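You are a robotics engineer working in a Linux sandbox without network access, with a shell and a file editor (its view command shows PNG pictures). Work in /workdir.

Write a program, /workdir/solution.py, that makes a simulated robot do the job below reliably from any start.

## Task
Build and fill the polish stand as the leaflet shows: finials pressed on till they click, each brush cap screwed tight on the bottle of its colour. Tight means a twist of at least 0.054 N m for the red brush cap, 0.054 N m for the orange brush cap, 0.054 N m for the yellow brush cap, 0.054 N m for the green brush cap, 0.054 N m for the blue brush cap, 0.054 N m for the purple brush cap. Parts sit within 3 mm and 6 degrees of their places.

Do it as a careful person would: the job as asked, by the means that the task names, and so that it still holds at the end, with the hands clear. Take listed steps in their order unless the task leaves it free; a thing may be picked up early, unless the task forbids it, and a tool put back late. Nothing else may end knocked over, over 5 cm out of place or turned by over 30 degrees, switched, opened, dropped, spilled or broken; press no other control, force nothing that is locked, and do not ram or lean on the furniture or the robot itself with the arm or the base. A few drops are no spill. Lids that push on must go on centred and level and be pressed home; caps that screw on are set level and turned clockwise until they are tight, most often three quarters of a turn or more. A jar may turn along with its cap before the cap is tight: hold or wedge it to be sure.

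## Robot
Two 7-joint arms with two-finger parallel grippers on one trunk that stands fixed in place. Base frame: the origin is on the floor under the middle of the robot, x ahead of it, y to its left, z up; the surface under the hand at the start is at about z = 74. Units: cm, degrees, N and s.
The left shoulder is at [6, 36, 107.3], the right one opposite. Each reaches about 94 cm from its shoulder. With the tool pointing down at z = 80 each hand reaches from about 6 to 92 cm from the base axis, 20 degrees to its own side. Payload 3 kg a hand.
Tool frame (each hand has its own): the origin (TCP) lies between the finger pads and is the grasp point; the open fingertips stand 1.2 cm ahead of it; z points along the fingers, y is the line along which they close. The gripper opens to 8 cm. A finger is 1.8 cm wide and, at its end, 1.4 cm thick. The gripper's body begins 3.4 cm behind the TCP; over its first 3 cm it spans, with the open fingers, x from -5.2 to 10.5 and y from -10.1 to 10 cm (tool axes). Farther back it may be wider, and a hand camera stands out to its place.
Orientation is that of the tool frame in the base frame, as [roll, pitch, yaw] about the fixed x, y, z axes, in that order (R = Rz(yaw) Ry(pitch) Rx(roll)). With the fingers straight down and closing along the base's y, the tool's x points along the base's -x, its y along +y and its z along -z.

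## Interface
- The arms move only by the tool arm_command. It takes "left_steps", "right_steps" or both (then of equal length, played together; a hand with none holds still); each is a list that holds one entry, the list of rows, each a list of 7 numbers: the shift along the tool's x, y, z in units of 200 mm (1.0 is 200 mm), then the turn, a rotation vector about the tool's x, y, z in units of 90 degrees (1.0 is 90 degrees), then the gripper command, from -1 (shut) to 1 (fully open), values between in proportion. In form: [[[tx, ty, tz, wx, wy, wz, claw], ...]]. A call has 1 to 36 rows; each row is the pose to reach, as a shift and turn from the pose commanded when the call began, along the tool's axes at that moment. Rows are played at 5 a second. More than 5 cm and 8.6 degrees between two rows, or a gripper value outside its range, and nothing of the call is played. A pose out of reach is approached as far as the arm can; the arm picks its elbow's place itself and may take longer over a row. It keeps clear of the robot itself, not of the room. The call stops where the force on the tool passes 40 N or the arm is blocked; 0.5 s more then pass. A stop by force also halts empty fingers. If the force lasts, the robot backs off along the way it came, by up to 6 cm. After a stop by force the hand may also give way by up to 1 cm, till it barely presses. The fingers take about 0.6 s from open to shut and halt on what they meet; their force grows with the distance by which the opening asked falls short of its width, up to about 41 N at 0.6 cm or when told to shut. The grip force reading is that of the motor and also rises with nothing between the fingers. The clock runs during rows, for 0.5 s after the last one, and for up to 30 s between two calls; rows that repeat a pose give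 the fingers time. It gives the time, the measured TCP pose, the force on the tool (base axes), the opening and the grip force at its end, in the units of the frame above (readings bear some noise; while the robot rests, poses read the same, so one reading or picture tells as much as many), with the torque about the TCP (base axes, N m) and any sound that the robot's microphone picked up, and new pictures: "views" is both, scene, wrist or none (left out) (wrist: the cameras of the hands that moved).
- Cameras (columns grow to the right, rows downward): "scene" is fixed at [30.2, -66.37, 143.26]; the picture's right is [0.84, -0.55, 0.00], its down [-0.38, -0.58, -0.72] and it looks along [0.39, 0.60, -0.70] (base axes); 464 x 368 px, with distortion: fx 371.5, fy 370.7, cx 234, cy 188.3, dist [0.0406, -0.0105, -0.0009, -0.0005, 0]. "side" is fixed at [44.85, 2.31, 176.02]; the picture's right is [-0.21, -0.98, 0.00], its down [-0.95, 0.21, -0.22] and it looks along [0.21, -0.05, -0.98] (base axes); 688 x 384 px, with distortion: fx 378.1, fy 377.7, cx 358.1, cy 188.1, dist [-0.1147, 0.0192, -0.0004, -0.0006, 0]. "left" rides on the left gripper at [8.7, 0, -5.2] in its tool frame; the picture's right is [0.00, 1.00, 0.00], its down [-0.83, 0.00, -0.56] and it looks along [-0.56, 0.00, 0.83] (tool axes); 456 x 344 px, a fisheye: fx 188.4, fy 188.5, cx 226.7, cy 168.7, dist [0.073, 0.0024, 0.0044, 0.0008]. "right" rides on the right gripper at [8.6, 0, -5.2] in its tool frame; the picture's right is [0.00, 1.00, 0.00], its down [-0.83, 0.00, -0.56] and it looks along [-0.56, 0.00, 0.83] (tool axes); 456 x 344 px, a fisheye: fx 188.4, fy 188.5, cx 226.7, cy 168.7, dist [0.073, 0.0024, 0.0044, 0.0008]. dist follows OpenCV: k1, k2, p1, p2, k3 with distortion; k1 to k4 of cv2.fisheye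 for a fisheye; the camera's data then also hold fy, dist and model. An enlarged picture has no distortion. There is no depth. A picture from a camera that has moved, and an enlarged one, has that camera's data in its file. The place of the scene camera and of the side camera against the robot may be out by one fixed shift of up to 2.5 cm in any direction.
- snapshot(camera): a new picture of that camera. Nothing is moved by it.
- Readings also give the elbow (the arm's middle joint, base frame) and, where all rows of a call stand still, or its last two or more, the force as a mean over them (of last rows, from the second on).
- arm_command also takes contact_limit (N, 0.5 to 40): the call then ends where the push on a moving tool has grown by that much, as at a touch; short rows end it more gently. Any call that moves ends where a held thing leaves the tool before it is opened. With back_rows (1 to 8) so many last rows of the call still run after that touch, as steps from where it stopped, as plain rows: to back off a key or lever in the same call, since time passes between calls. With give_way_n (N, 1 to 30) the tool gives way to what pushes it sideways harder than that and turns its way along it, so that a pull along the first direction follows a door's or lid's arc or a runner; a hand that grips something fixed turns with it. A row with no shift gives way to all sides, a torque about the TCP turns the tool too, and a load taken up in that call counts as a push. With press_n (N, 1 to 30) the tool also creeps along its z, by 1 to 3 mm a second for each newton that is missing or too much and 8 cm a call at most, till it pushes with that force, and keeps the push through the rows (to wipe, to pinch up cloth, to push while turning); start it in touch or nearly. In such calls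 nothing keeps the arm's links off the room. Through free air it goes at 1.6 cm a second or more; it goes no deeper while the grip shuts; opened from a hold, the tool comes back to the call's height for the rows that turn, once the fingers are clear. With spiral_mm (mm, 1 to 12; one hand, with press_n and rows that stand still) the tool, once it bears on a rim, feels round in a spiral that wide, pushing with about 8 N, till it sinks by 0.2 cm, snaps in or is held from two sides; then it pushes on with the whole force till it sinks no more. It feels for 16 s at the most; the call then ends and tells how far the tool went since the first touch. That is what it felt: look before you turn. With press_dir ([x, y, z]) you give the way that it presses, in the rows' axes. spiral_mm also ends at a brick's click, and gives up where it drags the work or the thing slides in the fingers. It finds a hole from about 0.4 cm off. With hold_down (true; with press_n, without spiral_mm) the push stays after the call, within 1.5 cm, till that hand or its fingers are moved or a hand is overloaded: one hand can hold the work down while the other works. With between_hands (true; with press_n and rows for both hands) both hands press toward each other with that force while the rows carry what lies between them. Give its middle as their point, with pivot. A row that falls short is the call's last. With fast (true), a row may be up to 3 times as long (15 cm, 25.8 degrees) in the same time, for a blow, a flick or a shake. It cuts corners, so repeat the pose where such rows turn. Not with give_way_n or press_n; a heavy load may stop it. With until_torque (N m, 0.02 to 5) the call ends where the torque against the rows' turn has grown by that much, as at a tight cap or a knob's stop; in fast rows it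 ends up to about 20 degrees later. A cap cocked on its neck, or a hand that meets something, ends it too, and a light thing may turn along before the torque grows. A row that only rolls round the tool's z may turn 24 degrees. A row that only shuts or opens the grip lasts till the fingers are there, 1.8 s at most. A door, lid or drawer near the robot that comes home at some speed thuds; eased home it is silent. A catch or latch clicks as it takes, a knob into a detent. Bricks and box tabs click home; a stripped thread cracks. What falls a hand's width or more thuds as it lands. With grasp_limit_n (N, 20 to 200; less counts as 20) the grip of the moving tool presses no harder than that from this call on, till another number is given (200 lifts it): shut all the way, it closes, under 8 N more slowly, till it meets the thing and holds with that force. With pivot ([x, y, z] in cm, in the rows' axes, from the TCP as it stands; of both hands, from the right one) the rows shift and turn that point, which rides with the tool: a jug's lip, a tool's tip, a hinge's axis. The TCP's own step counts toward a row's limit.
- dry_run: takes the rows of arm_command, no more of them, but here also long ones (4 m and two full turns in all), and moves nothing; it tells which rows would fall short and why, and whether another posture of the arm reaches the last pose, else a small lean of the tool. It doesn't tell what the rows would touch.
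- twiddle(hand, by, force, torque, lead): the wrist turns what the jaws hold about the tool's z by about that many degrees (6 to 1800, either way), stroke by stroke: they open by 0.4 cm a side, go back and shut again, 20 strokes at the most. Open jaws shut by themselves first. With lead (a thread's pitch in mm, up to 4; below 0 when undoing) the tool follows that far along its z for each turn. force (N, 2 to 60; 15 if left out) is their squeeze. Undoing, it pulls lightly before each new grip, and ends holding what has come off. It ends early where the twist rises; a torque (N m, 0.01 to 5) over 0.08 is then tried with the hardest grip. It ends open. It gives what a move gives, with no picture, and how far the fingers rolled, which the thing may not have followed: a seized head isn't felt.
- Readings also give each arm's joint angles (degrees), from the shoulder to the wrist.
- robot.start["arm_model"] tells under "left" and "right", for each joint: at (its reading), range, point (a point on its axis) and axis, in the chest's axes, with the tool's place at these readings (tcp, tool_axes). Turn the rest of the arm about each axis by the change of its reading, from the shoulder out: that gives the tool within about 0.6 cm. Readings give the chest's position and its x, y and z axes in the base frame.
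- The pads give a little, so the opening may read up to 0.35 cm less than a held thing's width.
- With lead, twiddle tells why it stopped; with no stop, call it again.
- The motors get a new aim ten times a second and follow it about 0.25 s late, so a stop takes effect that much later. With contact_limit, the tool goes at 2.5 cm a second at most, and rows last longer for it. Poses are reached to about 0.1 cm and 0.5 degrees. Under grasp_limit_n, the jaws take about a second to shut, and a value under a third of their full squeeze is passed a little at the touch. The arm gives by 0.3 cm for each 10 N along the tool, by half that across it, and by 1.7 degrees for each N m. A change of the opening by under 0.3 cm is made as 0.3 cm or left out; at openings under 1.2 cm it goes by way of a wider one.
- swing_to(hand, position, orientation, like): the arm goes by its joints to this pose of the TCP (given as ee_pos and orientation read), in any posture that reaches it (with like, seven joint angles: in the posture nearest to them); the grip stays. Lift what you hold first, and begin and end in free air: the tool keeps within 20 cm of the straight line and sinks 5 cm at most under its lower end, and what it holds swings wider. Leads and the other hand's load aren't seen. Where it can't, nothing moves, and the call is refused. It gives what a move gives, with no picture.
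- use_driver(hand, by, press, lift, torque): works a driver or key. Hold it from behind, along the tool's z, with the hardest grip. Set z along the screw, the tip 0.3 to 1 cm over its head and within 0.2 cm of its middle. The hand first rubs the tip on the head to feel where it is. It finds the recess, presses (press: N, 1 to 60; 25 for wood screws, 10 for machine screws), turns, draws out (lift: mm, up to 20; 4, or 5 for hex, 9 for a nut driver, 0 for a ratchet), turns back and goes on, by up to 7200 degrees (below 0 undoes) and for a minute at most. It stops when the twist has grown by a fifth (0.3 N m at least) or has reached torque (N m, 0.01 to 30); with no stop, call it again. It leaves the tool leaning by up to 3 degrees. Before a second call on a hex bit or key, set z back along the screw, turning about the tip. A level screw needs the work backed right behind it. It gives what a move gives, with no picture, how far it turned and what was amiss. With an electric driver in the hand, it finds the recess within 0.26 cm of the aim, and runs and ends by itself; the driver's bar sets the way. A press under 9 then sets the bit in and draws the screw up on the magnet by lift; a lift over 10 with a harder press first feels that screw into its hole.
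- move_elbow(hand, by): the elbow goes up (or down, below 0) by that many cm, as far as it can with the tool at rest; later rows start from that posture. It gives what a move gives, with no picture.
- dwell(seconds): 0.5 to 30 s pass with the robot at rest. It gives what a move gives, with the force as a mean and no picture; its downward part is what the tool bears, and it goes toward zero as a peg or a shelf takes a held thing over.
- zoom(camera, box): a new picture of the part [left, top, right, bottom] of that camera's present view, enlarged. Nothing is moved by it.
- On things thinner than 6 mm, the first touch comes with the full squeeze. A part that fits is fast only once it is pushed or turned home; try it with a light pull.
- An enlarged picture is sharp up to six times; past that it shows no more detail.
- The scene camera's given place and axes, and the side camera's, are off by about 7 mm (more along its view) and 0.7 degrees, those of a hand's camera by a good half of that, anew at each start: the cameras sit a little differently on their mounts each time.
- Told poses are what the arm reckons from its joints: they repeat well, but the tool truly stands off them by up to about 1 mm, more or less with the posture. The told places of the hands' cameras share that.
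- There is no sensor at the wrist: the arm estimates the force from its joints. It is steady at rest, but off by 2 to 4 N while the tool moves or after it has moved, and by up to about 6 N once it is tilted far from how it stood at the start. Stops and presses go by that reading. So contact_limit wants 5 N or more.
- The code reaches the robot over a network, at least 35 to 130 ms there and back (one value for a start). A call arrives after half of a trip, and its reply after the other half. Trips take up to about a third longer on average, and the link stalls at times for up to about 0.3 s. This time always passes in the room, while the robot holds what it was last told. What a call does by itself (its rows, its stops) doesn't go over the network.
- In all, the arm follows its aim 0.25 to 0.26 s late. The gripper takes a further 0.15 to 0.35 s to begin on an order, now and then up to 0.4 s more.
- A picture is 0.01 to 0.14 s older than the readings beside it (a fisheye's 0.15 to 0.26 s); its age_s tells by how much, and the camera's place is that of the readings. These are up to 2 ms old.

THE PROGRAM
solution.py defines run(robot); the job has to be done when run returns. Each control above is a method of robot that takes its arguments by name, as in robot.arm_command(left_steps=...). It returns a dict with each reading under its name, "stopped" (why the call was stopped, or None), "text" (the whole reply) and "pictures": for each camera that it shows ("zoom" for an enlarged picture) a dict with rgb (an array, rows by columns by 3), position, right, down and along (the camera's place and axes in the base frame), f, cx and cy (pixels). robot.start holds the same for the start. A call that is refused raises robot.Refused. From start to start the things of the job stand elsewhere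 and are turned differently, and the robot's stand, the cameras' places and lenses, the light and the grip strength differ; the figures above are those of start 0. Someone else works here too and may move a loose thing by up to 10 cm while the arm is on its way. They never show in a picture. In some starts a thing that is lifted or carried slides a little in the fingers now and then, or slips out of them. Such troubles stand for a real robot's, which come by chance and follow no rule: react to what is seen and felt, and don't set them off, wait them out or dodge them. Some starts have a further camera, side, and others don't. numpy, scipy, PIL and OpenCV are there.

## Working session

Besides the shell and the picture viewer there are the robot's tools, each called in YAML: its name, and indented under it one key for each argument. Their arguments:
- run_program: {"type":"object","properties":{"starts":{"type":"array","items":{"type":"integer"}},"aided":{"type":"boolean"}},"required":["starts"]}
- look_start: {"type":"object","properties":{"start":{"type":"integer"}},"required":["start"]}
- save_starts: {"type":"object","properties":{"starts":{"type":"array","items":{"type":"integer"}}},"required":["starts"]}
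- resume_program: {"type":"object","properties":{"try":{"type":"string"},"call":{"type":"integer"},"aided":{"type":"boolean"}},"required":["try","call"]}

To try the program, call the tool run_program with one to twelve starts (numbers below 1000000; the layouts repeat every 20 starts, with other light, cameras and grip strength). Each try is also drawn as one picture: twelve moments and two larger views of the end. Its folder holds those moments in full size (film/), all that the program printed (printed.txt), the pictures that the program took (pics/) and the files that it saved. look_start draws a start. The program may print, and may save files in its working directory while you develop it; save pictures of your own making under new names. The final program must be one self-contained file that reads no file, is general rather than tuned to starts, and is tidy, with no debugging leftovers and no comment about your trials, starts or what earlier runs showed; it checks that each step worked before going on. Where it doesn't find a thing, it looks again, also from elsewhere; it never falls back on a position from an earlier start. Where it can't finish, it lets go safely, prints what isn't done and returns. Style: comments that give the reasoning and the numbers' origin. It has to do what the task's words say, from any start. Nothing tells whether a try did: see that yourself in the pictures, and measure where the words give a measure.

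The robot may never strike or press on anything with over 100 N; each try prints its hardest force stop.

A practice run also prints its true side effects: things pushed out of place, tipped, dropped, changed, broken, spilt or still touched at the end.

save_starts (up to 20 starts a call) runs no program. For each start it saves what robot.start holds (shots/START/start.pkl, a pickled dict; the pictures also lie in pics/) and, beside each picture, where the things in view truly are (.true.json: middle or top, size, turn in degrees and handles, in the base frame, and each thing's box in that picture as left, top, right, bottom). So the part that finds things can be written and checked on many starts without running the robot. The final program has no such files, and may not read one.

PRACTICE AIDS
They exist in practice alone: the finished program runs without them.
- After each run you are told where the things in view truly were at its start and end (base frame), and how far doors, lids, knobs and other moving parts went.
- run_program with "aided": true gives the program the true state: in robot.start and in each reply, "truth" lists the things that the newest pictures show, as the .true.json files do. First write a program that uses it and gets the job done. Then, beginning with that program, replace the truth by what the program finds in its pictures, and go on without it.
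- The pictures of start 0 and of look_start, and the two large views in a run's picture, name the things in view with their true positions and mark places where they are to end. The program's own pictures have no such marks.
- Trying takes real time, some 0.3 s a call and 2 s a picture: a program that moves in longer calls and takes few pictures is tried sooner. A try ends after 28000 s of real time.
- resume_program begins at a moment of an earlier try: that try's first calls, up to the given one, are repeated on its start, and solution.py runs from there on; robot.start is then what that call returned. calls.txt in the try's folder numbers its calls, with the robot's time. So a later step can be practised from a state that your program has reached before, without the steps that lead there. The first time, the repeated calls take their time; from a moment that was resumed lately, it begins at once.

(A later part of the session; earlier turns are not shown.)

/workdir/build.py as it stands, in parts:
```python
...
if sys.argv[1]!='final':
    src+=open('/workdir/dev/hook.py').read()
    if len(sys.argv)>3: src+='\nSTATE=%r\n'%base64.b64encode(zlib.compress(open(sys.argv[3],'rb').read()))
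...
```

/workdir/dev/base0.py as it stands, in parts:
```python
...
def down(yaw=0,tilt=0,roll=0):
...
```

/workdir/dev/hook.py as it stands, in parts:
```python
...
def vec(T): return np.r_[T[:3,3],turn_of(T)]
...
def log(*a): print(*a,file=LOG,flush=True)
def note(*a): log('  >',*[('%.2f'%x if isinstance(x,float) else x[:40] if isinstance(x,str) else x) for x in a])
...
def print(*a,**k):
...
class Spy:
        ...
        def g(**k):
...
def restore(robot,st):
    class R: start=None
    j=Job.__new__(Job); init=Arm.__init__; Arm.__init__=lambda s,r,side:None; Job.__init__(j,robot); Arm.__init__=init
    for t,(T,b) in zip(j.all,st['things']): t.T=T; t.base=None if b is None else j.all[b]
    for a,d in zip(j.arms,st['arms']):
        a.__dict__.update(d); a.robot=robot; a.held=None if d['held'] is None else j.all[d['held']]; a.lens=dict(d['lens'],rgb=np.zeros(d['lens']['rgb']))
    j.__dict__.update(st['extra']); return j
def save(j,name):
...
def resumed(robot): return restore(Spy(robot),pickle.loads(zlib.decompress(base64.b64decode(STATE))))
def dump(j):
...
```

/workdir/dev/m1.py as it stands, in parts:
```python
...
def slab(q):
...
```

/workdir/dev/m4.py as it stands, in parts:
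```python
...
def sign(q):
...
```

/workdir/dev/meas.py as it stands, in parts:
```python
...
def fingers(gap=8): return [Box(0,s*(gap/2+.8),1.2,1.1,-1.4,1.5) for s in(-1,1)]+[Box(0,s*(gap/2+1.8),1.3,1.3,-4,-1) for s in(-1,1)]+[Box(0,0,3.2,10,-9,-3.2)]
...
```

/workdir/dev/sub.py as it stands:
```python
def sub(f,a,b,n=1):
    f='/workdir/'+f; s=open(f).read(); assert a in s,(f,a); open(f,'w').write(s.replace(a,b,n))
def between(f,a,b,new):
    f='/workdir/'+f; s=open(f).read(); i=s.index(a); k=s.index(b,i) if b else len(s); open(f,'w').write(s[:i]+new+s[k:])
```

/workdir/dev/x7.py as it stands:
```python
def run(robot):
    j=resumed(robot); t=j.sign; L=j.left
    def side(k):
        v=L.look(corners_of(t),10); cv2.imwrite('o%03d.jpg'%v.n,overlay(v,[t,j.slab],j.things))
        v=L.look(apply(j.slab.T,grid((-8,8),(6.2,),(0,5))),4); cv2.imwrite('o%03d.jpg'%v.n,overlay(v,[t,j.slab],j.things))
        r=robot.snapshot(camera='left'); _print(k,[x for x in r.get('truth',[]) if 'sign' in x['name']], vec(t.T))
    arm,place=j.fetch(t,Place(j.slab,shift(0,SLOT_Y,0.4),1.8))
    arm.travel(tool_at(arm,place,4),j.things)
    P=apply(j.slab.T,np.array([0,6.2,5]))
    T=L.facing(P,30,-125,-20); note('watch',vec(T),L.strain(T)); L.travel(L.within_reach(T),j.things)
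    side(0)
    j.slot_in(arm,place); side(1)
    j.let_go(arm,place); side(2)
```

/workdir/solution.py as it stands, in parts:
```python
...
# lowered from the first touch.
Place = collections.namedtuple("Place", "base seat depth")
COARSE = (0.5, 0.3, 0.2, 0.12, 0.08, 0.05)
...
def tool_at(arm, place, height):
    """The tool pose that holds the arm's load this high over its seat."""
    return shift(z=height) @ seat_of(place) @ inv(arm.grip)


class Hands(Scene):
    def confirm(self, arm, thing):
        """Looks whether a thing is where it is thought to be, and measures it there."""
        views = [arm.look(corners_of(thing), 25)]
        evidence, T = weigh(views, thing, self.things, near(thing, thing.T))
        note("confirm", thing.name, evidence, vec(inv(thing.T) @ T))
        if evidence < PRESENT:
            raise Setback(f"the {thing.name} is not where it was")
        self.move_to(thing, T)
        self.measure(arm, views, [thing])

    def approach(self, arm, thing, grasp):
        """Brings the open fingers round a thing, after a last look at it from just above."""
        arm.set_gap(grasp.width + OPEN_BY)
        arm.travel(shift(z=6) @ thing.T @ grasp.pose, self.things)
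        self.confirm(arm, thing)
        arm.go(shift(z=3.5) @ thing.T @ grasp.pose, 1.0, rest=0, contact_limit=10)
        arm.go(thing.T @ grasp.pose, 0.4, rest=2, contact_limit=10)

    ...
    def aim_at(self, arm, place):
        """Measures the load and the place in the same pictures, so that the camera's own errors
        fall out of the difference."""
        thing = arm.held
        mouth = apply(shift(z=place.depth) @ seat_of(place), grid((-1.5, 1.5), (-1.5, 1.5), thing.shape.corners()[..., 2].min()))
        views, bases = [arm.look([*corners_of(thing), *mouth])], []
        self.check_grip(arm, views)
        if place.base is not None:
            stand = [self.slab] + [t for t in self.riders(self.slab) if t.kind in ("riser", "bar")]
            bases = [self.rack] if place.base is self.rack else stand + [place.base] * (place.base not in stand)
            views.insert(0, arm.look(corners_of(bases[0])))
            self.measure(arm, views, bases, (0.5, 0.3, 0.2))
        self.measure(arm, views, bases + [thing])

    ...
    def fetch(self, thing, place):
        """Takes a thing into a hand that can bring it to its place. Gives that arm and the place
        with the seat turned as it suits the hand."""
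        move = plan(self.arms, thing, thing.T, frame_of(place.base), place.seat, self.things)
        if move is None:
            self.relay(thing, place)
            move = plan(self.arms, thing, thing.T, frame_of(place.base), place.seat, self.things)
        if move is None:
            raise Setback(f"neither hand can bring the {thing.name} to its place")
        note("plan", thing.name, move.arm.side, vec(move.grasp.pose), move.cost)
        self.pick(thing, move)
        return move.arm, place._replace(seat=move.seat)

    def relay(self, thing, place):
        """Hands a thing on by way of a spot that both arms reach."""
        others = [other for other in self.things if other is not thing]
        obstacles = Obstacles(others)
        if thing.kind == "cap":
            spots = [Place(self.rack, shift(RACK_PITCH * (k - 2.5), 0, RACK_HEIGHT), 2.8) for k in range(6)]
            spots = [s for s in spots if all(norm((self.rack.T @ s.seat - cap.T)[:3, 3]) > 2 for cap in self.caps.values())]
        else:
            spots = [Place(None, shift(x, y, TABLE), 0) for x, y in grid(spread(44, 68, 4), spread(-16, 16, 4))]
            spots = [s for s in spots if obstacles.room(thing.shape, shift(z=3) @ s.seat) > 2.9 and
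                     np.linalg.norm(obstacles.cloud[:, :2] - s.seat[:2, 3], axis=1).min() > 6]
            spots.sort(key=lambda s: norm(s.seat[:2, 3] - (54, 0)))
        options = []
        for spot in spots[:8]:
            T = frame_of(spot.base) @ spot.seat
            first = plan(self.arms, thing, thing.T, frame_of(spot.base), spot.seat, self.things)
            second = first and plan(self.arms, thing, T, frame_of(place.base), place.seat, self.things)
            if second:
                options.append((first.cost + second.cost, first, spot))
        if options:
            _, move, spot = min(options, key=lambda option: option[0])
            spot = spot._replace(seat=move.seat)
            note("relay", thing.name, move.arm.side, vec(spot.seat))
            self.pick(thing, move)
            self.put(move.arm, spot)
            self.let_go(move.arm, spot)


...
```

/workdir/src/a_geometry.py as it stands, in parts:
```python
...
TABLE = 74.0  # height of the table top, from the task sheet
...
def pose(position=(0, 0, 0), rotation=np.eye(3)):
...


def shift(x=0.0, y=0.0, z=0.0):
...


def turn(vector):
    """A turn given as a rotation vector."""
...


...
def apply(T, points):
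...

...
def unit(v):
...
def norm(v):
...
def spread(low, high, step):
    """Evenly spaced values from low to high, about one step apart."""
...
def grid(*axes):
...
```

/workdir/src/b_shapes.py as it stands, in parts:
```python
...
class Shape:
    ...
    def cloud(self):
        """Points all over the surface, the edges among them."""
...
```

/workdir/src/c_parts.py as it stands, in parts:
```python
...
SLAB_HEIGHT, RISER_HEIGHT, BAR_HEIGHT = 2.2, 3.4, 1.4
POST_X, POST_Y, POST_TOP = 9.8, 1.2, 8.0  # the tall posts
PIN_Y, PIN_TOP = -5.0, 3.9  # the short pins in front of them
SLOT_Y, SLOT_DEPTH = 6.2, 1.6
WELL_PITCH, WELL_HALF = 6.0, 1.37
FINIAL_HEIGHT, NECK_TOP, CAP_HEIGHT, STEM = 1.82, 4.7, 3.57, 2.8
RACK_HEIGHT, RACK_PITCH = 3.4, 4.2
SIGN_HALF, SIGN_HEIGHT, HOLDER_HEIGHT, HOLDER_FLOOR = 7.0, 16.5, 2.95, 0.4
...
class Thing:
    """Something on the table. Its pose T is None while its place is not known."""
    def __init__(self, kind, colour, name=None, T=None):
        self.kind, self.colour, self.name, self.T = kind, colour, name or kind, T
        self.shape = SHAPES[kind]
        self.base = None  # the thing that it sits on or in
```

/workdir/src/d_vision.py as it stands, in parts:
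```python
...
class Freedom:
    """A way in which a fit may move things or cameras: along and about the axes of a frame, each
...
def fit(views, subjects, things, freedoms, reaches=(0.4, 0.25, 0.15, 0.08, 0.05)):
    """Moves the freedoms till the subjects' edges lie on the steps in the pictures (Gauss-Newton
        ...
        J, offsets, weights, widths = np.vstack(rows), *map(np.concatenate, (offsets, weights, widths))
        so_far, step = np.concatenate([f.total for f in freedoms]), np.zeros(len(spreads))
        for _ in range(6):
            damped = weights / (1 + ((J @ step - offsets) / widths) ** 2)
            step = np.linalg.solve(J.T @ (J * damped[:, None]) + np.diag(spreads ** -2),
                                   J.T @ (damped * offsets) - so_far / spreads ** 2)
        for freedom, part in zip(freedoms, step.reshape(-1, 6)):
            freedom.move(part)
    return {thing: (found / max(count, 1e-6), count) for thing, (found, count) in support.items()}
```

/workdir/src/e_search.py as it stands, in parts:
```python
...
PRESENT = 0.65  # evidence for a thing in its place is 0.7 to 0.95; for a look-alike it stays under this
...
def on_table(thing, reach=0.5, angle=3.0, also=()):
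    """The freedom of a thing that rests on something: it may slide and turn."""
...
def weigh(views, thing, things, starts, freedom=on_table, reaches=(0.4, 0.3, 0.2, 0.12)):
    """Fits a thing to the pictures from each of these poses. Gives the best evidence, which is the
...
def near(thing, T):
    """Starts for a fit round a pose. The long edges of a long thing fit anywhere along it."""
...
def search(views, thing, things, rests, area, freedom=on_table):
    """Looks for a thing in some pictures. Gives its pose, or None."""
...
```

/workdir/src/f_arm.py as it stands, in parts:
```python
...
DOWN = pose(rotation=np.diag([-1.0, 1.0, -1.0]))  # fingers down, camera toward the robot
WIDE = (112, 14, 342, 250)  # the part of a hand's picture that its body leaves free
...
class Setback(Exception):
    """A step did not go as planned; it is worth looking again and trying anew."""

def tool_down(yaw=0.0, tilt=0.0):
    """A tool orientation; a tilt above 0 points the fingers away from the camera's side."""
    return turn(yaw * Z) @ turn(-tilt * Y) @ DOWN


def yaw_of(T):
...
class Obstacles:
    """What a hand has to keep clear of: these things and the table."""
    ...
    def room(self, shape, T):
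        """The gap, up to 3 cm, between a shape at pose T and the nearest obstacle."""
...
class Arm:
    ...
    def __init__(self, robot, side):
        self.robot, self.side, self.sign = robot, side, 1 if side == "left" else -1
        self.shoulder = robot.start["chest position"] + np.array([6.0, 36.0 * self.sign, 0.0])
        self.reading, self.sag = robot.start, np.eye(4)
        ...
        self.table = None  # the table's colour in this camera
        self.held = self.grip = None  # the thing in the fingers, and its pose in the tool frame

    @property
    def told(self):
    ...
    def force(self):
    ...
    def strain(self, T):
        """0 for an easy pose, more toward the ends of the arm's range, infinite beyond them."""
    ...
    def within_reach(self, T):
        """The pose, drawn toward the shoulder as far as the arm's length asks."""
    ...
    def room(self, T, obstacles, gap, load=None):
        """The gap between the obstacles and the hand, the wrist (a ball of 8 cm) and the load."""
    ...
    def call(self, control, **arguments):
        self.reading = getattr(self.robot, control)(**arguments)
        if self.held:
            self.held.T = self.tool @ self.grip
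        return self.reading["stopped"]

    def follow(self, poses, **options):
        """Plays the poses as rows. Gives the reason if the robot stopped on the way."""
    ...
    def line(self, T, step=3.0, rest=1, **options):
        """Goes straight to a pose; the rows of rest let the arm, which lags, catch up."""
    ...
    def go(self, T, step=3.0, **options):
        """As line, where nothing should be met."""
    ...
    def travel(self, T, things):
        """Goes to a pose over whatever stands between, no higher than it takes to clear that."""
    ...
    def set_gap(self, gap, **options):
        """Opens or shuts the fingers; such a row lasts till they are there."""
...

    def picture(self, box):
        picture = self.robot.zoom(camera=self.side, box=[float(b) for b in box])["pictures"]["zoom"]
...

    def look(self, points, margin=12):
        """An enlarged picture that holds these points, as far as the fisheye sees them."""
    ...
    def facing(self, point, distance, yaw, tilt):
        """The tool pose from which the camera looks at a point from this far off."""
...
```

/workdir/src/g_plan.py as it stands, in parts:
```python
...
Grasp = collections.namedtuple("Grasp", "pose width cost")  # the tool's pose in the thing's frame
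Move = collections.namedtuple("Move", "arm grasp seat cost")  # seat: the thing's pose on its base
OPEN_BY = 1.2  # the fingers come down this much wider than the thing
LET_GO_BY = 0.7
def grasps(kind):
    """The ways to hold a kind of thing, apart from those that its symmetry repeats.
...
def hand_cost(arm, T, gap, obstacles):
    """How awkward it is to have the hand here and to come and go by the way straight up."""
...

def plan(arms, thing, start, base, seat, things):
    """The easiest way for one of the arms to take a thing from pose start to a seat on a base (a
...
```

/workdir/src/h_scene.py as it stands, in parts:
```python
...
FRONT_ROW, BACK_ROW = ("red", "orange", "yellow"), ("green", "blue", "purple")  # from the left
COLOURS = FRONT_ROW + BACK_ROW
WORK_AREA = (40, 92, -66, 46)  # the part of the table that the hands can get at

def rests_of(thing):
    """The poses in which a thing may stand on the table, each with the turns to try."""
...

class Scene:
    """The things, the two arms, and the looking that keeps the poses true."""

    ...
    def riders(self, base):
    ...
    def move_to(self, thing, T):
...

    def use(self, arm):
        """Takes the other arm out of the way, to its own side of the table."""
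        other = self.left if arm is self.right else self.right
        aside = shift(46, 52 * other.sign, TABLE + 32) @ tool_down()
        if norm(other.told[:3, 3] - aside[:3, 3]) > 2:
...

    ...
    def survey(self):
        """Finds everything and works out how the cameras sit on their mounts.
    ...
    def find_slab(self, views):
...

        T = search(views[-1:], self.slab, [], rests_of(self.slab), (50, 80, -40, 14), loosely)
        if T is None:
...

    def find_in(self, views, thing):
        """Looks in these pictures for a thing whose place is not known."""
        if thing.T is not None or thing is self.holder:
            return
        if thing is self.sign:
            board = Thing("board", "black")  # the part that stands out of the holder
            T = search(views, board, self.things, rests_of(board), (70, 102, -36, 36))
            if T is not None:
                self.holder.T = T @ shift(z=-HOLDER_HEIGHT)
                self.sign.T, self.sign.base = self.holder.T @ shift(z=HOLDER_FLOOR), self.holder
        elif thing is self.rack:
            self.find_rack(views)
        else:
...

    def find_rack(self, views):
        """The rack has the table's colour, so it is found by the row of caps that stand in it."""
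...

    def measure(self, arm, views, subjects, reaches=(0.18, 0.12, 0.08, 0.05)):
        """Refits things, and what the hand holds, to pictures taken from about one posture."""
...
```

```bash
cd /workdir && python3 - <<'E'
exec(open('/workdir/dev/sub.py').read())
sub('src/c_parts.py','''        self.base = None  # the thing that it sits on or in
''','''        self.base = None  # the thing that it sits on or in
        self.tried = collections.Counter()  # how often each grasp has been used on it

    def corners(self, T=None):
        return apply(self.T if T is None else T, self.shape.corners().reshape(-1, 3))
''')
sub('src/f_arm.py','''

def tool_down(''','''

class Missing(Setback):
    """A thing is not where it was thought to be."""

    def __init__(self, thing, how="is not where it was"):
        super().__init__(f"the {thing.name} {how}")
        self.thing = thing


def tool_down(''')
sub('src/f_arm.py','''and its pose in the tool frame
''','''and its pose in the tool frame
        self.clicks = 0
''')
sub('src/f_arm.py','''        if self.held:
            self.held.T = self.tool @ self.grip
        return self.reading["stopped"]
''','''        self.clicks += "snap" in self.reading["text"]
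        if self.held:
            self.held.T = self.tool @ self.grip
            if self.gap < 0.2:  # the thinnest part, the sign, reads 0.36
                thing, self.held, self.aim = self.held, None, self.told
                raise Missing(thing, "has slipped out of the fingers")
        return self.reading["stopped"]
''')
between('src/g_plan.py','Move = ','OPEN_BY','')
between('src/g_plan.py','def plan(',None,'''def best_spin(arm, thing, T, grasp, gap, obstacles):
    """Of the turns that leave a thing at pose T looking the same, the one that suits the hand
    best, and its cost."""
    spins = [turn(angle * Z) for angle in thing.shape.turns]
    costs = [hand_cost(arm, T @ spin @ grasp, gap, obstacles) for spin in spins]
    return spins[int(np.argmin(costs))], min(costs)


def plan(arms, thing, start, end, things):
    """The easiest way for one of the arms to take a thing from one pose to another, or None.
    A grasp that has been tried on it before gives way to a fresh one."""
    obstacles = Obstacles([other for other in things if other is not thing])
    moves = [Move(arm, grasp, grasp.cost + 0.5 * thing.tried[arm, index], index)
             for arm in arms for index, grasp in enumerate(grasps(thing.kind))]
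    best, least = None, math.inf
    for move in sorted(moves, key=lambda m: m.cost):
        arm, grasp, cost, _ = move
        if cost < least:
            spin, extra = best_spin(arm, thing, start, grasp.pose, grasp.width + OPEN_BY, obstacles)
            cost += extra
        if cost < least:
            cost += best_spin(arm, thing, end, grasp.pose, grasp.width + LET_GO_BY, obstacles)[1]
        if cost < least:
            best, least = move._replace(grasp=grasp._replace(pose=spin @ grasp.pose), cost=cost), cost
    return best


''')
sub('src/g_plan.py','OPEN_BY = 1.2','Move = collections.namedtuple("Move", "arm grasp cost index")\nOPEN_BY = 1.2')

between('src/h_scene.py','WORK_AREA = ','class Scene','''WORK_AREA = (36, 102, -66, 50)  # the part of the table that the hands can get at
COARSE = (0.5, 0.3, 0.2, 0.12, 0.08, 0.05)  # reaches for a fit that starts half a cm off

# The turns to try in a search. Sign and leaflet face the robot more or less.
TURNS = dict(bottle=np.arange(0, 90, 15), finial=[0], knob=[0], board=np.arange(-150, -29, 6),
             leaflet=np.arange(-140, -39, 5))


def seek_standing(views, thing, things, height=TABLE):
    """Looks for a thing that stands at this height. Gives its pose, or None."""
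    kind, hidden = thing.kind, 0
    if kind == "cap":
        kind = "knob"
    elif kind == "sign":
        kind, hidden = "board", HOLDER_HEIGHT - HOLDER_FLOOR
    rest = shift(z=0.3) @ turn(-30 * X) if kind == "leaflet" else shift(z=hidden)
    rests = [(shift(z=height) @ rest, TURNS.get(kind, np.arange(-180, 0, 5)))]
    others = [other for other in things if other is not thing]
    T = search(views, Thing(kind, thing.colour), others, rests, WORK_AREA)
    return None if T is None else T @ shift(z=-hidden)


def seek_lying(views, thing, things, height=TABLE):
    """Looks for a thing that has fallen on its side. Gives its pose, or None."""
    centre, half = thing.shape.centres[0], thing.shape.halves[0]
    rest = shift(z=height + half[1]) @ turn(90 * X) @ pose(-centre)
    return search(views, thing, things, [(rest, np.arange(0, 360, 5 if half[0] > 5 else 15))], WORK_AREA)


''')
sub('src/h_scene.py','''search(views[-1:], self.slab, [], rests_of(self.slab), (50, 80, -40, 14), loosely)''','''search(views[-1:], self.slab, [], [(shift(z=TABLE), np.arange(-180, 0, 5))], WORK_AREA, loosely)''')
between('src/h_scene.py','        if thing.T is not None or thing is self.holder:','    def find_rack','''        if thing.T is not None or thing is self.holder:
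            return
        if thing is self.rack:
            return self.find_rack(views)
        height = dict(cap=RACK_HEIGHT, sign=HOLDER_FLOOR).get(thing.kind, 0)
        thing.T = seek_standing(views, thing, self.things, TABLE + height)
        if thing is self.sign and thing.T is not None:
            self.holder.T, thing.base = thing.T @ shift(z=-height), self.holder

''')
sub('src/h_scene.py','''    def use(self, arm):
        """Takes the other arm out of the way, to its own side of the table."""
        other = self.left if arm is self.right else self.right
''','''    def other(self, arm):
        return self.left if arm is self.right else self.right

    def use(self, arm):
        """Takes the other arm out of the way, to its own side of the table."""
        other = self.other(arm)
''')
s=open('/workdir/src/h_scene.py').read().rstrip()+'''

    def relocate(self, views, thing):
        """Finds a thing anew in these pictures, and with it all that it stands on or carries.
        Tells whether it was found."""
        root = thing
        while root.base is not None:
            root = root.base
        group = [root] + self.riders(root)
        if len(group) == 1:
            T = seek_standing(views, thing, self.things)
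            T = seek_lying(views, thing, self.things) if T is None else T
            thing.T = thing.T if T is None else T
            return T is not None

        # What stands on top shows best. Where it is found, the group is turned about it till the
        # edges of all fit.
        anchor = max(group, key=lambda t: (t.kind in ("cap", "sign"), t is thing and not self.riders(t),
                                           t.kind == "bottle", t.kind == "bar", t.T[2, 3]))
        T = seek_standing(views, anchor, [t for t in self.things if t not in group], anchor.T[2, 3])
        if T is None:
            return False
        trials = [(0.6, root.T)]  # a true fit finds over 0.75 of the edges
        offset = pose(-anchor.T[:3, 3]) @ root.T
        for angle in range(-60, 61, 5):
            self.move_to(root, pose(T[:3, 3]) @ turn(angle * Z) @ offset)
            support = fit(views, group, self.things, [on_table(root, also=group[1:])], COARSE[:4])
            trials.append((share_found(support), root.T))
        best = max(trials, key=lambda trial: trial[0])
        note("group", root.name, best[0], vec(best[1]))
        self.move_to(root, best[1])
        return best is not trials[0]

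    def hunt(self, thing, found):
        """Takes pictures till found(pictures) is true: first round the thing's last place, from
        three sides, then all over the table. Gives the pictures."""
        free = [arm for arm in self.arms if not arm.held]
        point = np.r_[(self.slab if thing.T is None else thing).T[:2, 3], TABLE + 2]
        nearest = min(free, key=lambda arm: norm(point - arm.shoulder))
        stations = [(nearest, nearest.facing(point, 36, yaw * nearest.sign, tilt))
                    for yaw, tilt in ((0, -10), (-75, -15), (60, -25))]
        stations += [(arm, shift(x, y * arm.sign, TABLE + 33) @ tool_down())
                     for arm in free for x, y in ((58, 0), (80, 24), (58, 26), (58, 52), (40, 16))]
        views = []
        for arm, T in stations:
            self.use(arm).travel(arm.within_reach(T), self.things)
            views.append(arm.picture(WIDE))
            if len(views) > 1 and found(views[-3:]):
                return views
        raise Missing(thing, "is nowhere to be seen")


'''
open('/workdir/src/h_scene.py','w').write(s)
sub('src/d_vision.py','''for thing, (found, count) in support.items()}
''','''for thing, (found, count) in support.items()}


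def share_found(support):
    """The share of all the edges of a fit's subjects that were found."""
    shares, counts = np.array(list(support.values())).T
    return shares @ counts / (counts.sum() + 1e-6)
''')
E
cat > src/i_job.py <<'E'
# ----------------------------------------------------------------------------------------------
# Taking things and setting them down.
# ----------------------------------------------------------------------------------------------


class Place(collections.namedtuple("Place", "base seat depth")):
    """Where a thing is to go: its base (None for the table), its pose on that, and how far it has
    to be lowered from the first touch."""

    @property
    def T(self):
        return self.seat if self.base is None else self.base.T @ self.seat

    def tool(self, arm, height):
        """The tool pose that holds the arm's load this high over its seat."""
        return shift(z=height) @ self.T @ inv(arm.grip)

    def misfit(self, thing):
        """How far the worst corner of a thing is over or under its seat."""
        return abs(thing.corners() - thing.corners(self.T))[:, 2].max()


SEATED = 0.3  # the task's 3 mm
NUDGES = ((0, 0), (0, 0), (0.08, 0), (-0.08, 0), (0, 0.08), (0, -0.08))  # about the parts' play


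class Hands(Scene):

    def obstacles(self, thing):
        return Obstacles([other for other in self.things if other is not thing])

    def stand(self):
        """The parts that make up the stand's frame so far."""
        return [self.slab] + [t for t in self.riders(self.slab) if t.kind in ("riser", "bar")]

    def confirm(self, arm, thing):
        """Looks whether a thing is where it is thought to be, and measures it there."""
        views = [arm.look(thing.corners(), 25)]
        evidence, T = weigh(views, thing, self.things, near(thing, thing.T))
        note("confirm", thing.name, evidence, vec(inv(thing.T) @ T))
        if evidence < PRESENT:
            raise Missing(thing)
        self.move_to(thing, T)
        self.measure(arm, views, [thing])

    def approach(self, arm, thing, grasp):
        """Brings the open fingers round a thing, after a last look at it from just above."""
        self.use(arm).set_gap(grasp.width + OPEN_BY)
        arm.travel(shift(z=6) @ thing.T @ grasp.pose, self.things)
        self.confirm(arm, thing)
        arm.go(shift(z=3.5) @ thing.T @ grasp.pose, 1.0, rest=0, contact_limit=10)
        arm.go(thing.T @ grasp.pose, 0.4, rest=2, contact_limit=10)

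    def pick(self, thing, move):
        arm, grasp = move.arm, move.grasp
        note("plan", thing.name, move.arm.side, vec(move.grasp.pose), move.cost)
        self.approach(arm, thing, grasp)
        thing.tried[arm, move.index] += 1
        arm.set_gap(0)
        if abs(arm.gap - grasp.width) > min(0.4, grasp.width / 2):
            raise Missing(thing, "is not between the fingers")
        # While it still stands on its base its height is known, which makes this the best moment
        # to measure how it lies in the fingers.
        self.measure(arm, [arm.look(thing.corners())], [thing])
        arm.held, arm.grip, thing.base = thing, inv(arm.tool) @ thing.T, None
        note("grip", vec(arm.grip @ grasp.pose))
        arm.go(shift(z=5.5) @ arm.sag @ arm.aim, 0.8)  # that clears a bottle, known or not

    def look_at_load(self, arm, also=()):
        """Takes pictures of the load and finds out whether it has slid or swung between the pads.
        The sign is edge on to its own hand's camera, so the other hand looks as well."""
        thing = arm.held
        views = [arm.look([*thing.corners(), *also])]
        tool = views[0].tool
        if thing is self.sign:
            views.append(self.other(arm).look(thing.corners()))

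        def between_pads(trial):
            return Freedom(tool, (0.3, 0.05, 0.3, 0.4, 4, 0.4), [trial])

        def weighed(slides):
            starts = [tool @ shift(x, 0, z) @ turn(swing * Y) @ arm.grip for x, z, swing in slides]
            return weigh(views, thing, self.things, starts, between_pads, (0.25, 0.18, 0.12, 0.08))

        evidence, T = weighed([(0, 0, 0)])
        note("in hand", evidence, vec(inv(tool) @ T @ inv(arm.grip)))
        if evidence < 0.85:
            slides = grid((0, -0.5, 0.5, -1, 1), (0, 0.5, -0.5, 1), (0, -3, 3, -7, 7))
            evidence, T = weighed(sorted(slides, key=lambda s: norm(s / (1, 1, 12))))
            note("slid?", evidence, vec(inv(tool) @ T @ inv(arm.grip)))
        if evidence < PRESENT:
            raise Setback(f"the {thing.name} has shifted in the fingers")
        # A small difference is more likely the fit's own error, which the next fit keeps down.
        if abs(thing.corners(T) - thing.corners(tool @ arm.grip)).max() > 0.15:
            arm.grip, thing.T = inv(tool) @ T, T
        return views[0]

    def aim_at(self, arm, place):
        """Measures the load and the place in the same pictures, so that the camera's own errors
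        fall out of the difference."""
        thing = arm.held
        mouth = grid((-1.5, 1.5), (-1.5, 1.5), place.depth + thing.shape.corners()[..., 2].min())
        views, bases = [self.look_at_load(arm, apply(place.T, mouth))], []
        if place.base is not None:
            bases = [place.base]
            if place.base not in (self.rack, self.holder):
                bases = list(dict.fromkeys(self.stand() + bases))
            views.insert(0, arm.look(bases[0].corners()))
            self.measure(arm, views, bases, (0.5, 0.3, 0.2))
        support = self.measure(arm, views, bases + [thing] * (thing is not self.sign))
        if bases and share_found({base: support[base] for base in bases}) < 0.55:  # 0.75 and up is usual
            raise Missing(bases[0])

    def lower(self, arm, place, nudge):
        """Lowers the load into its place: gently at the rim, more firmly once it is guided."""
        def tool(height):
            return shift(*nudge) @ place.tool(arm, height)

        arm.go(tool(place.depth + 0.4), 0.3, rest=2)
        note("hover", vec(inv(place.T) @ arm.held.T))
        stopped = arm.line(tool(max(place.depth - 0.6, 0)), 0.1, contact_limit=8)
        note("entry", vec(inv(place.T) @ arm.held.T), stopped)
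        for _ in range(3):
            if 0.15 < arm.held.T[2, 3] - place.T[2, 3] < place.depth - 0.4:
                arm.line(tool(0), 0.25, contact_limit=18)
                note("deep", vec(inv(place.T) @ arm.held.T))

    def slot_in(self, arm, place):
        """The slot is only 0.1 wider and longer than the sign, which also hides it. So the corner
        under the hand goes in first, well inside the slot's length; it is drawn against the
        slot's end, and then the other corner is let down."""
        end = math.copysign(1, inv(arm.grip)[0, 3])
        corner = shift(end * SIGN_HALF)

        def tool(depth, inward, lean):
            leaning = corner @ turn(end * lean * Y) @ inv(corner)
            return place.T @ shift(-end * inward, across, place.depth - depth) @ leaning @ inv(arm.grip)

        for across in (0, -0.07, 0.07, -0.14, 0.14, -0.21, 0.21):
            arm.go(tool(-0.6, 0.8, 7), 0.3, rest=2)
            stopped = arm.line(tool(0.8, 0.8, 7), 0.12, contact_limit=8)
            note("peck", across, vec(inv(tool(0.8, 0.8, 7) @ arm.grip @ corner) @ arm.held.T @ corner), stopped)
            if arm.tool[2, 3] < tool(0.5, 0.8, 7)[2, 3]:
                # Drawing 0.6 too far keeps the corner at the end; the sign gives way in the pads.
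                # Turning back 2.2 degrees too far then makes up for that at the hand's height.
                arm.go(tool(0.8, -0.6, 7), 0.2)
                for lean in (5, 3, 1, -1, -2.2):
                    arm.go(tool(0.8, -0.6, lean), 0.15, rest=0)
                note("level", vec(inv(place.T) @ arm.held.T))
                arm.line(tool(place.depth, -0.6, -2.2), 0.15, rest=2, contact_limit=10)
                note("down", vec(inv(place.T) @ arm.held.T))
                break

    def watch(self, arm, place):
        """Sets the other hand where it sees the face of the sign at a place."""
        other = self.other(arm)
        T = other.facing(apply(place.T, 10 * Z), 34, yaw_of(place.T) + 90 - 35 * other.sign, 10)
        other.travel(other.within_reach(T), self.things)

    def suited(self, arm, place):
        """The place with its seat turned as suits the hand that holds the load, or None."""
        spin, cost = best_spin(arm, arm.held, place.T, inv(arm.grip), arm.gap + LET_GO_BY, self.obstacles(arm.held))
        return place._replace(seat=place.seat @ spin) if cost < math.inf else None

    def put(self, arm, place):
        """Brings the load to its place and lets it go there, once it is seen to be down."""
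        thing = self.use(arm).held
        for nudge in NUDGES:
            place = self.suited(arm, place)
            if place is None:
                raise Setback(f"the {thing.name} cannot be set down as it is held")
            arm.travel(place.tool(arm, place.depth + 1.5), self.things)
            if thing is self.sign:
                self.watch(arm, place)
            self.aim_at(arm, place)
            if thing is self.sign:
                self.slot_in(arm, place)
            else:
                self.lower(arm, place, nudge)
            if arm.held.T[2, 3] - place.T[2, 3] < 0.7:  # it may only have given way in the pads
                self.look_at_load(arm)
                note("misfit", place.misfit(thing))
                if place.misfit(thing) < SEATED + 0.1:
                    arm.held, thing.T, thing.base = None, place.T, place.base
                    return self.let_go(arm)
            arm.go(shift(z=place.depth + 1.5 - thing.T[2, 3] + place.T[2, 3]) @ arm.tool, 0.4, rest=3)
        raise Setback(f"the {thing.name} does not go in")

    def let_go(self, arm):
        arm.held = None
        arm.set_gap(arm.gap + LET_GO_BY)
        arm.go(shift(z=5) @ arm.sag @ arm.aim, 1.0, rest=3)

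    def is_seated(self, views, thing, T):
        """Whether a thing shows at this pose on the stand. Its hole or post leaves it no way
        sideways, so that what offset there is tells its height."""
        def rising(trial):
            return Freedom(T, (0.04, 0.04, 0.5, 0.3, 1.0, 0.3), [trial])

        evidence, seen = weigh(views, thing, self.things, [T], rising, (0.3, 0.2, 0.12))
        note("seated", thing.name, evidence, vec(inv(T) @ seen))
        return evidence > PRESENT and abs(thing.corners(seen) - thing.corners(T)).max() < SEATED

    def check_seat(self, arm, thing):
        views = [arm.look(thing.corners(), 40)]
        self.measure(arm, views, [t for t in self.stand() if t is not thing], (0.3, 0.2, 0.12, 0.08))
        return self.is_seated(views, thing, thing.T)

    def spare_spots(self, thing):
        """Where a thing can be left for a while, the handiest first."""
        if thing is self.sign:
            return [Place(self.holder, shift(z=HOLDER_FLOOR), HOLDER_HEIGHT - HOLDER_FLOOR)]
        others = [other for other in self.things if other is not thing]
        if thing.kind == "cap":
            spots = [Place(self.rack, shift(RACK_PITCH * (k - 2.5), 0, RACK_HEIGHT), STEM) for k in range(6)]
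            spots = [s for s in spots if all(norm((s.T - t.T)[:3, 3]) > 2 for t in others if t.kind == "cap")]
        else:
            obstacles = Obstacles(others)
            spots = [Place(None, shift(x, y, TABLE) @ turn(90 * Z), 0) for x, y in grid(spread(42, 78, 4), spread(-48, 32, 4))]
            spots = [s for s in spots if obstacles.room(thing.shape, shift(z=3) @ s.T) > 2.9
                     and np.linalg.norm(obstacles.cloud[:, :2] - s.T[:2, 3], axis=1).min() > 6]
        return sorted(spots, key=lambda s: norm(s.T[:2, 3] - (54, 0)))

    def fetch(self, thing, place):
        """Takes a thing into a hand that can bring it to its place. Gives that arm."""
        move = plan(self.arms, thing, thing.T, place.T, self.things)
        if move is None:
            (self.draw_nearer if thing.base is self.holder else self.relay)(thing, place)
            move = plan(self.arms, thing, thing.T, place.T, self.things)
        if move is None:
            raise Setback(f"neither hand can bring the {thing.name} to its place")
        self.pick(thing, move)
        return move.arm

    def relay(self, thing, place):
        """Hands a thing on by way of a spot that both arms reach."""
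        options = []
        for spot in self.spare_spots(thing)[:8]:
            first = plan(self.arms, thing, thing.T, spot.T, self.things)
            second = first and plan(self.arms, thing, spot.T, place.T, self.things)
            if second:
                options.append((first.cost + second.cost, first, spot))
        if options:
            _, move, spot = min(options, key=lambda option: option[0])
            note("relay", thing.name, move.arm.side, vec(spot.seat))
            self.pick(thing, move)
            self.put(move.arm, spot)

    def draw_nearer(self, sign, place):
        """The fingers have to lie along the sign's faces, which leaves a far sign out of reach.
        Fingers that come at it askew do reach it: they turn it with its light holder as they shut,
        and then draw both nearer, by less than the 5 cm and 30 degrees that the task allows."""
        def about(point, angle):
            return pose(point) @ turn(angle * Z) @ pose(-point)

        everything, start = Obstacles(self.things), sign.T
        around = Obstacles([t for t in self.things if t not in (sign, self.holder)])
        options = []
        for arm, grasp, skew in itertools.product(self.arms, grasps("sign"), range(-48, 49, 4)):
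            askew = about((start @ grasp.pose)[:3, 3], skew) @ start
            if hand_cost(arm, askew @ grasp.pose, 4, everything) < math.inf:
                options.append((abs(skew), arm, grasp, askew))
        for _, arm, grasp, askew in sorted(options, key=lambda option: option[0])[:6]:
            way = unit((arm.shoulder - start[:3, 3]) * (1, 1, 0))
            for pull, angle in sorted(grid(spread(0, 4, 1), spread(-24, 24, 4)), key=lambda e: max(e[0] / 4, abs(e[1]) / 24)):
                end = pose(pull * way) @ about(start[:3, 3], angle) @ start
                if (arm.strain(pose(-0.5 * way) @ end @ grasp.pose) < math.inf
                        and around.room(self.holder.shape, shift(z=1) @ end) > 0.5
                        and plan([arm], sign, end, place.T, [t for t in self.things if t is not self.holder])):
                    note("draw", arm.side, vec(grasp.pose), _, pull, angle)
                    self.approach(arm, sign, Grasp(inv(start) @ askew @ grasp.pose, 4 - OPEN_BY, 0))
                    for gap in (2.0, 1.3, 0):
                        arm.set_gap(gap)
                    self.move_to(self.holder, arm.tool @ inv(grasp.pose) @ inv(sign.T) @ self.holder.T)
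                    arm.go(end @ grasp.pose, 0.2, rest=2)
                    self.move_to(self.holder, end @ inv(sign.T) @ self.holder.T)
                    return self.let_go(arm)


E
cat > src/j_steps.py <<'E'
# ----------------------------------------------------------------------------------------------
# The job.
# ----------------------------------------------------------------------------------------------

CAP_RESTS, CAP_TIGHT = 4.08, 3.63  # the height of a cap's rim over its bottle's foot
TWIST = 0.14  # N m; 0.054 is asked for, and the wrist's reading wavers by up to 0.06
LEAD = 3  # mm a turn: a cap sinks by 0.45 cm in the turn and a half that it takes
ATTEMPTS = 6


class Job(Hands):

    def steps(self):
        """The leaflet's steps in their order: each part and its place. A place is worked out only
        when its turn has come, since a bar may have gone on either way round."""
        slab, (front_bar, back_bar) = self.slab, self.bars
        yield self.riser, Place(slab, shift(0, POST_Y, SLAB_HEIGHT), POST_TOP - SLAB_HEIGHT)
        yield front_bar, Place(slab, shift(0, PIN_Y, SLAB_HEIGHT), PIN_TOP - SLAB_HEIGHT)
        level = SLAB_HEIGHT + RISER_HEIGHT
        yield back_bar, Place(slab, shift(0, POST_Y, level), POST_TOP - level)
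        level += BAR_HEIGHT + 0.1  # a finial comes to rest 0.1 short of its click
        for finial, x in zip(self.finials, (-POST_X, POST_X)):
            yield finial, Place(slab, shift(x, POST_Y, level), POST_TOP - level)
        for bar, row in ((back_bar, BACK_ROW), (front_bar, FRONT_ROW)):
            for colour, x in zip(row, (-WELL_PITCH, 0, WELL_PITCH)):
                yield self.bottles[colour], Place(bar, shift(x * np.sign(bar.T[:3, 0] @ slab.T[:3, 0])), BAR_HEIGHT)
        # The front row first: a hand that turns there would strike the caps of the back row.
        for colour in ("orange", "red", "yellow", "green", "purple", "blue"):
            yield self.caps[colour], Place(self.bottles[colour], shift(z=CAP_RESTS), NECK_TOP + STEM - CAP_RESTS)
        yield self.sign, Place(slab, shift(0, SLOT_Y, SLAB_HEIGHT - SLOT_DEPTH), SLOT_DEPTH)

    def upright_over(self, thing, grasp, gap):
        """The arm that best stands over a round thing like this, and the grasp turned for it."""
        obstacles = self.obstacles(thing)
        options = []
        for arm in self.arms:
            spin, cost = best_spin(arm, thing, thing.T, grasp, gap, obstacles)
            options.append((cost + norm((arm.tool - thing.T)[:2, 3]) / 100, arm, spin @ grasp))
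        cost, arm, grasp = min(options, key=lambda option: option[0])
        if cost == math.inf:
            raise Setback(f"no hand can stand upright over the {thing.name}")
        return self.use(arm), grasp

    def press_home(self, finial):
        """Presses a finial down with the shut fingertips till it clicks, which takes about 20 N.
        The arm gives way by about 0.4 cm for each 10 N, so each step adds about 5 N."""
        def clicked():
            return sum(arm.clicks for arm in self.arms) > self.finials.index(finial)

        arm, grasp = self.upright_over(finial, shift(z=FINIAL_HEIGHT + 1.2) @ DOWN, 0)
        arm.travel(shift(z=3) @ finial.T @ grasp, self.things)
        arm.set_gap(0)
        for depth in np.arange(0, 2.5, 0.2):
            if clicked() or arm.force[2] > 30:
                break
            arm.line(shift(z=-depth) @ finial.T @ grasp, 0.3)
        arm.go(shift(z=5) @ finial.T @ grasp, 0.8)
        if not clicked():
            raise Setback("the finial did not click")
        finial.T = shift(z=-0.1) @ finial.T

    def tighten(self, cap):
        """Screws down a cap that rests on its bottle's thread. The square well holds the bottle."""
        grasp = min(grasps("cap"), key=lambda g: g.cost)
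        arm, turned = self.upright_over(cap, grasp.pose, grasp.width + OPEN_BY)
        self.approach(arm, cap, grasp._replace(pose=turned))
        for _ in range(4):  # the last go proves the one before: a tight cap turns no more
            stopped = arm.twiddle(by=720, torque=TWIST, lead=LEAD)
            tight = "twist" in (stopped or "") and arm.reading["fingers rolled"] < 25
            if tight:
                break
        cap.T = cap.base.T @ shift(z=CAP_TIGHT)
        self.let_go(arm)
        if not tight:
            raise Setback(f"the {cap.name} is not tight")
        if not self.check_seat(arm, cap):
            # It has bound part way, so it is cocked: undone, it settles level on the thread.
            self.approach(arm, cap, grasp._replace(pose=inv(cap.T) @ shift(z=-4.8) @ arm.tool))
            arm.twiddle(by=-720, lead=-LEAD)
            cap.T = cap.base.T @ shift(z=CAP_RESTS)
            raise Setback(f"the {cap.name} did not run down its thread")

    def install(self, thing, place):
        """One step of the leaflet, taken up from wherever the last attempt has left it."""
        if thing.base is not place.base:
            arm = next((arm for arm in self.arms if arm.held), None) or self.fetch(thing, place)
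            self.put(arm, place)
            if not self.check_seat(self.other(arm) if thing is self.sign else arm, thing):
                thing.base = None
                raise Missing(thing, "does not sit in its place")
        if thing.kind == "finial":
            self.press_home(thing)
        elif thing.kind == "cap":
            self.tighten(thing)

    def set_aside(self, arm):
        """Gets rid of a load: upright on a spare spot if it can, else gently as it hangs."""
        thing = arm.held
        spots = self.spare_spots(thing)
        for spot in [spot for spot in spots[:12] if self.suited(arm, spot)][:1]:
            try:
                return self.put(arm, spot)
            except Setback as setback:
                print(f"Setting the {thing.name} aside: {setback}.")
        if arm.held:
            free = min(self.spare_spots(self.riser if thing is self.sign else self.bottles["red"]),
                       key=lambda spot: norm((spot.T - thing.T)[:2, 3]))
            arm.travel(pose((*(free.T - thing.T)[:2, 3], TABLE + 4 - thing.corners()[:, 2].min())) @ arm.tool, self.things)
            arm.line(shift(z=-6) @ arm.tool, 0.2, contact_limit=6)
            self.let_go(arm)
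        raise Missing(thing, "had to be put down")

    def recover(self, thing, place, setback):
        """Gets the hands clear after a setback and finds out how things stand now."""
        for arm in self.arms:
            if arm.tool[2, 3] < TABLE + 24:
                if not arm.held:
                    arm.set_gap(arm.gap + LET_GO_BY)
                arm.line(shift(z=4) @ arm.tool, 0.6, rest=3, contact_limit=15)
            if arm.held and not isinstance(setback, Missing):
                self.set_aside(arm)
        lost = setback.thing if isinstance(setback, Missing) else thing

        def found(views):
            if lost is thing and thing.base is None and self.is_seated(views, thing, place.T):
                thing.T, thing.base = place.T, place.base  # it fell into its place
                return True
            if lost.T is None:
                self.find_in(views, lost)
                return lost.T is not None
            return self.relocate(views, lost)

        views = self.hunt(lost, found)
        note("found", lost.name, vec(lost.T))
        for other in self.things:  # what else is loose may have been moved too
            if other.base is None and other.kind in ("riser", "bar", "bottle", "finial") and other is not thing:
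                if 0 < weigh(views, other, self.things, [other.T])[0] < PRESENT:
                    note("also", other.name, self.relocate(views, other), vec(other.T))

    def persist(self, thing, place):
        """Does a step, looking again and trying anew after each setback."""
        setback = Missing(thing) if thing.T is None else None
        for _ in range(ATTEMPTS):
            try:
                if setback:
                    self.recover(thing, place, setback)
                return self.install(thing, place)
            except Setback as new:
                print(f"Setback at the {thing.name}: {new}.")
                setback = new
        raise setback

    def withdraw(self):
        """Leaves both hands empty and well above the table."""
        for arm in self.arms:
            try:
                if arm.held:
                    self.set_aside(arm)
            except Setback as setback:
                print(f"While letting go: {setback}.")
            arm.line(shift(z=max(0, TABLE + 32 - arm.tool[2, 3])) @ arm.tool, 2.0)


def run(robot):
    job = Job(robot)
    done = []
    try:
        job.survey()
        for thing, place in job.steps():
            job.persist(thing, place)
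            done.append(thing)
        print("The stand is built and filled.")
    except Setback as setback:
        parts = [job.riser, *job.bars, *job.finials, *job.bottles.values(), *job.caps.values(), job.sign]
        print(f"Giving up: {setback}. Not done: {', '.join(p.name for p in parts if p not in done)}.")
    job.withdraw()
E
python3 - <<'E'
exec(open('/workdir/dev/sub.py').read())
sub('src/f_arm.py','''        self.reading = getattr(self.robot, control)(**arguments)
''','''        try:
            self.reading = getattr(self.robot, control)(**arguments)
        except self.robot.Refused as refusal:
            self.aim = self.told
            raise Setback(f"a call was refused: {refusal}") from refusal
''')
sub('src/f_arm.py','''    def picture(self, box):''','''    def twiddle(self, **how):
        """Turns what lies between the fingers. Gives the reason if it stopped early."""
        stopped = self.call("twiddle", hand=self.side, **how)
        self.aim, self.claw = self.told, self.gap / 4 - 1
        return stopped

    def picture(self, box):''')
sub('dev/hook.py',"a.__dict__.update(d);","a.clicks=0; a.__dict__.update(d);")
open('/workdir/dev/x8.py','w').write('''def run(robot):
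    j=resumed(robot); t,place=list(j.steps())[-1]
    j.persist(t,place); j.withdraw()
''')
open('/workdir/dev/full.py','w').write('''_run=run
_persist=Job.persist
def persist(s,thing,place):
    save(s,'%02d'%len(glob.glob('st_*.pkl'))); log('==== STEP',thing.name,'cpu %.0f'%time.process_time())
    if thing is s.riser: dump(s)
    return _persist(s,thing,place)
Job.persist=persist
import glob
def run(robot):
    try: _run(Spy(robot))
    except Exception: print(traceback.format_exc()[-1500:])
''')
E
python3 build.py dev dev/x8.py runs/022_start41/st_cap_blue.pkl
```

```text
(no output)
```

resume_program:
  try: "022_start41"
  call: 419

```text
start 41: the program ran to its end; ended at 1068 s after 31 calls; force stops 0; side effects: none; picture: runs/026_start41/film.png
truly, at the start (base frame, cm): marble slab middle [62.9, -17.1, 78.0], turned -93.0 degrees; riser block middle [74.5, -42.4, 75.7], turned -83.0 degrees; well bar middle [47.7, -39.9, 74.7], turned -85.0 degrees; well bar middle [59.2, -44.2, 74.7], turned -77.0 degrees; colour sign middle [83.3, 3.1, 82.6], turned -108.0 degrees; red polish bottle middle [63.9, 10.6, 76.3], turned -105.0 degrees; orange polish bottle middle [51.1, -2.0, 76.3], turned -100.0 degrees; yellow polish bottle middle [54.6, 15.8, 76.3], turned -116.0 degrees; green polish bottle middle [47.6, 17.1, 76.3], turned -62.0 degrees; blue polish bottle middle [57.2, -1.1, 76.3], turned -111.0 degrees; purple polish bottle middle [62.8, 1.4, 76.3], turned -112.0 degrees; brass finial middle [79.8, -21.5, 74.9], turned -69.0 degrees; brass finial middle [82.2, -13.7, 74.9], turned -92.0 degrees; red brush cap middle [73.3, 15.3, 77.8], turned -90.0 degrees; orange brush cap middle [73.4, 2.7, 77.8], turned -90.0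 degrees; yellow brush cap middle [73.2, 23.7, 77.8], turned -90.0 degrees
truly, at the end (base frame, cm): marble slab middle [62.9, -17.1, 78.0], turned -93.0 degrees; riser block middle [64.1, -17.2, 77.9], turned -93.0 degrees; well bar middle [58.0, -16.9, 76.9], turned -93.0 degrees; well bar middle [64.1, -17.2, 80.3], turned -94.0 degrees; colour sign middle [69.1, -17.5, 82.8], turned -93.0 degrees; red polish bottle middle [58.3, -10.8, 78.5], turned -93.0 degrees; orange polish bottle middle [57.9, -16.8, 78.5], turned 177.0 degrees; yellow polish bottle middle [57.6, -22.8, 78.5], turned 177.0 degrees; green polish bottle middle [64.5, -11.2, 81.9], turned -93.0 degrees; blue polish bottle middle [64.1, -17.1, 81.9], turned -92.0 degrees; purple polish bottle middle [63.8, -23.2, 81.9], turned -93.0 degrees; brass finial middle [64.7, -7.4, 82.0], turned -42.0 degrees; brass finial middle [63.6, -27.0, 82.0], turned -35.0 degrees; red brush cap middle [58.3, -10.8, 80.2], turned 73.0 degrees; orange brush cap middle [57.9, -16.8, 80.2], turned 42.0 degrees; yellow brush cap middle [57.6, -22.8, 80.2], turned 72.0 degrees
```

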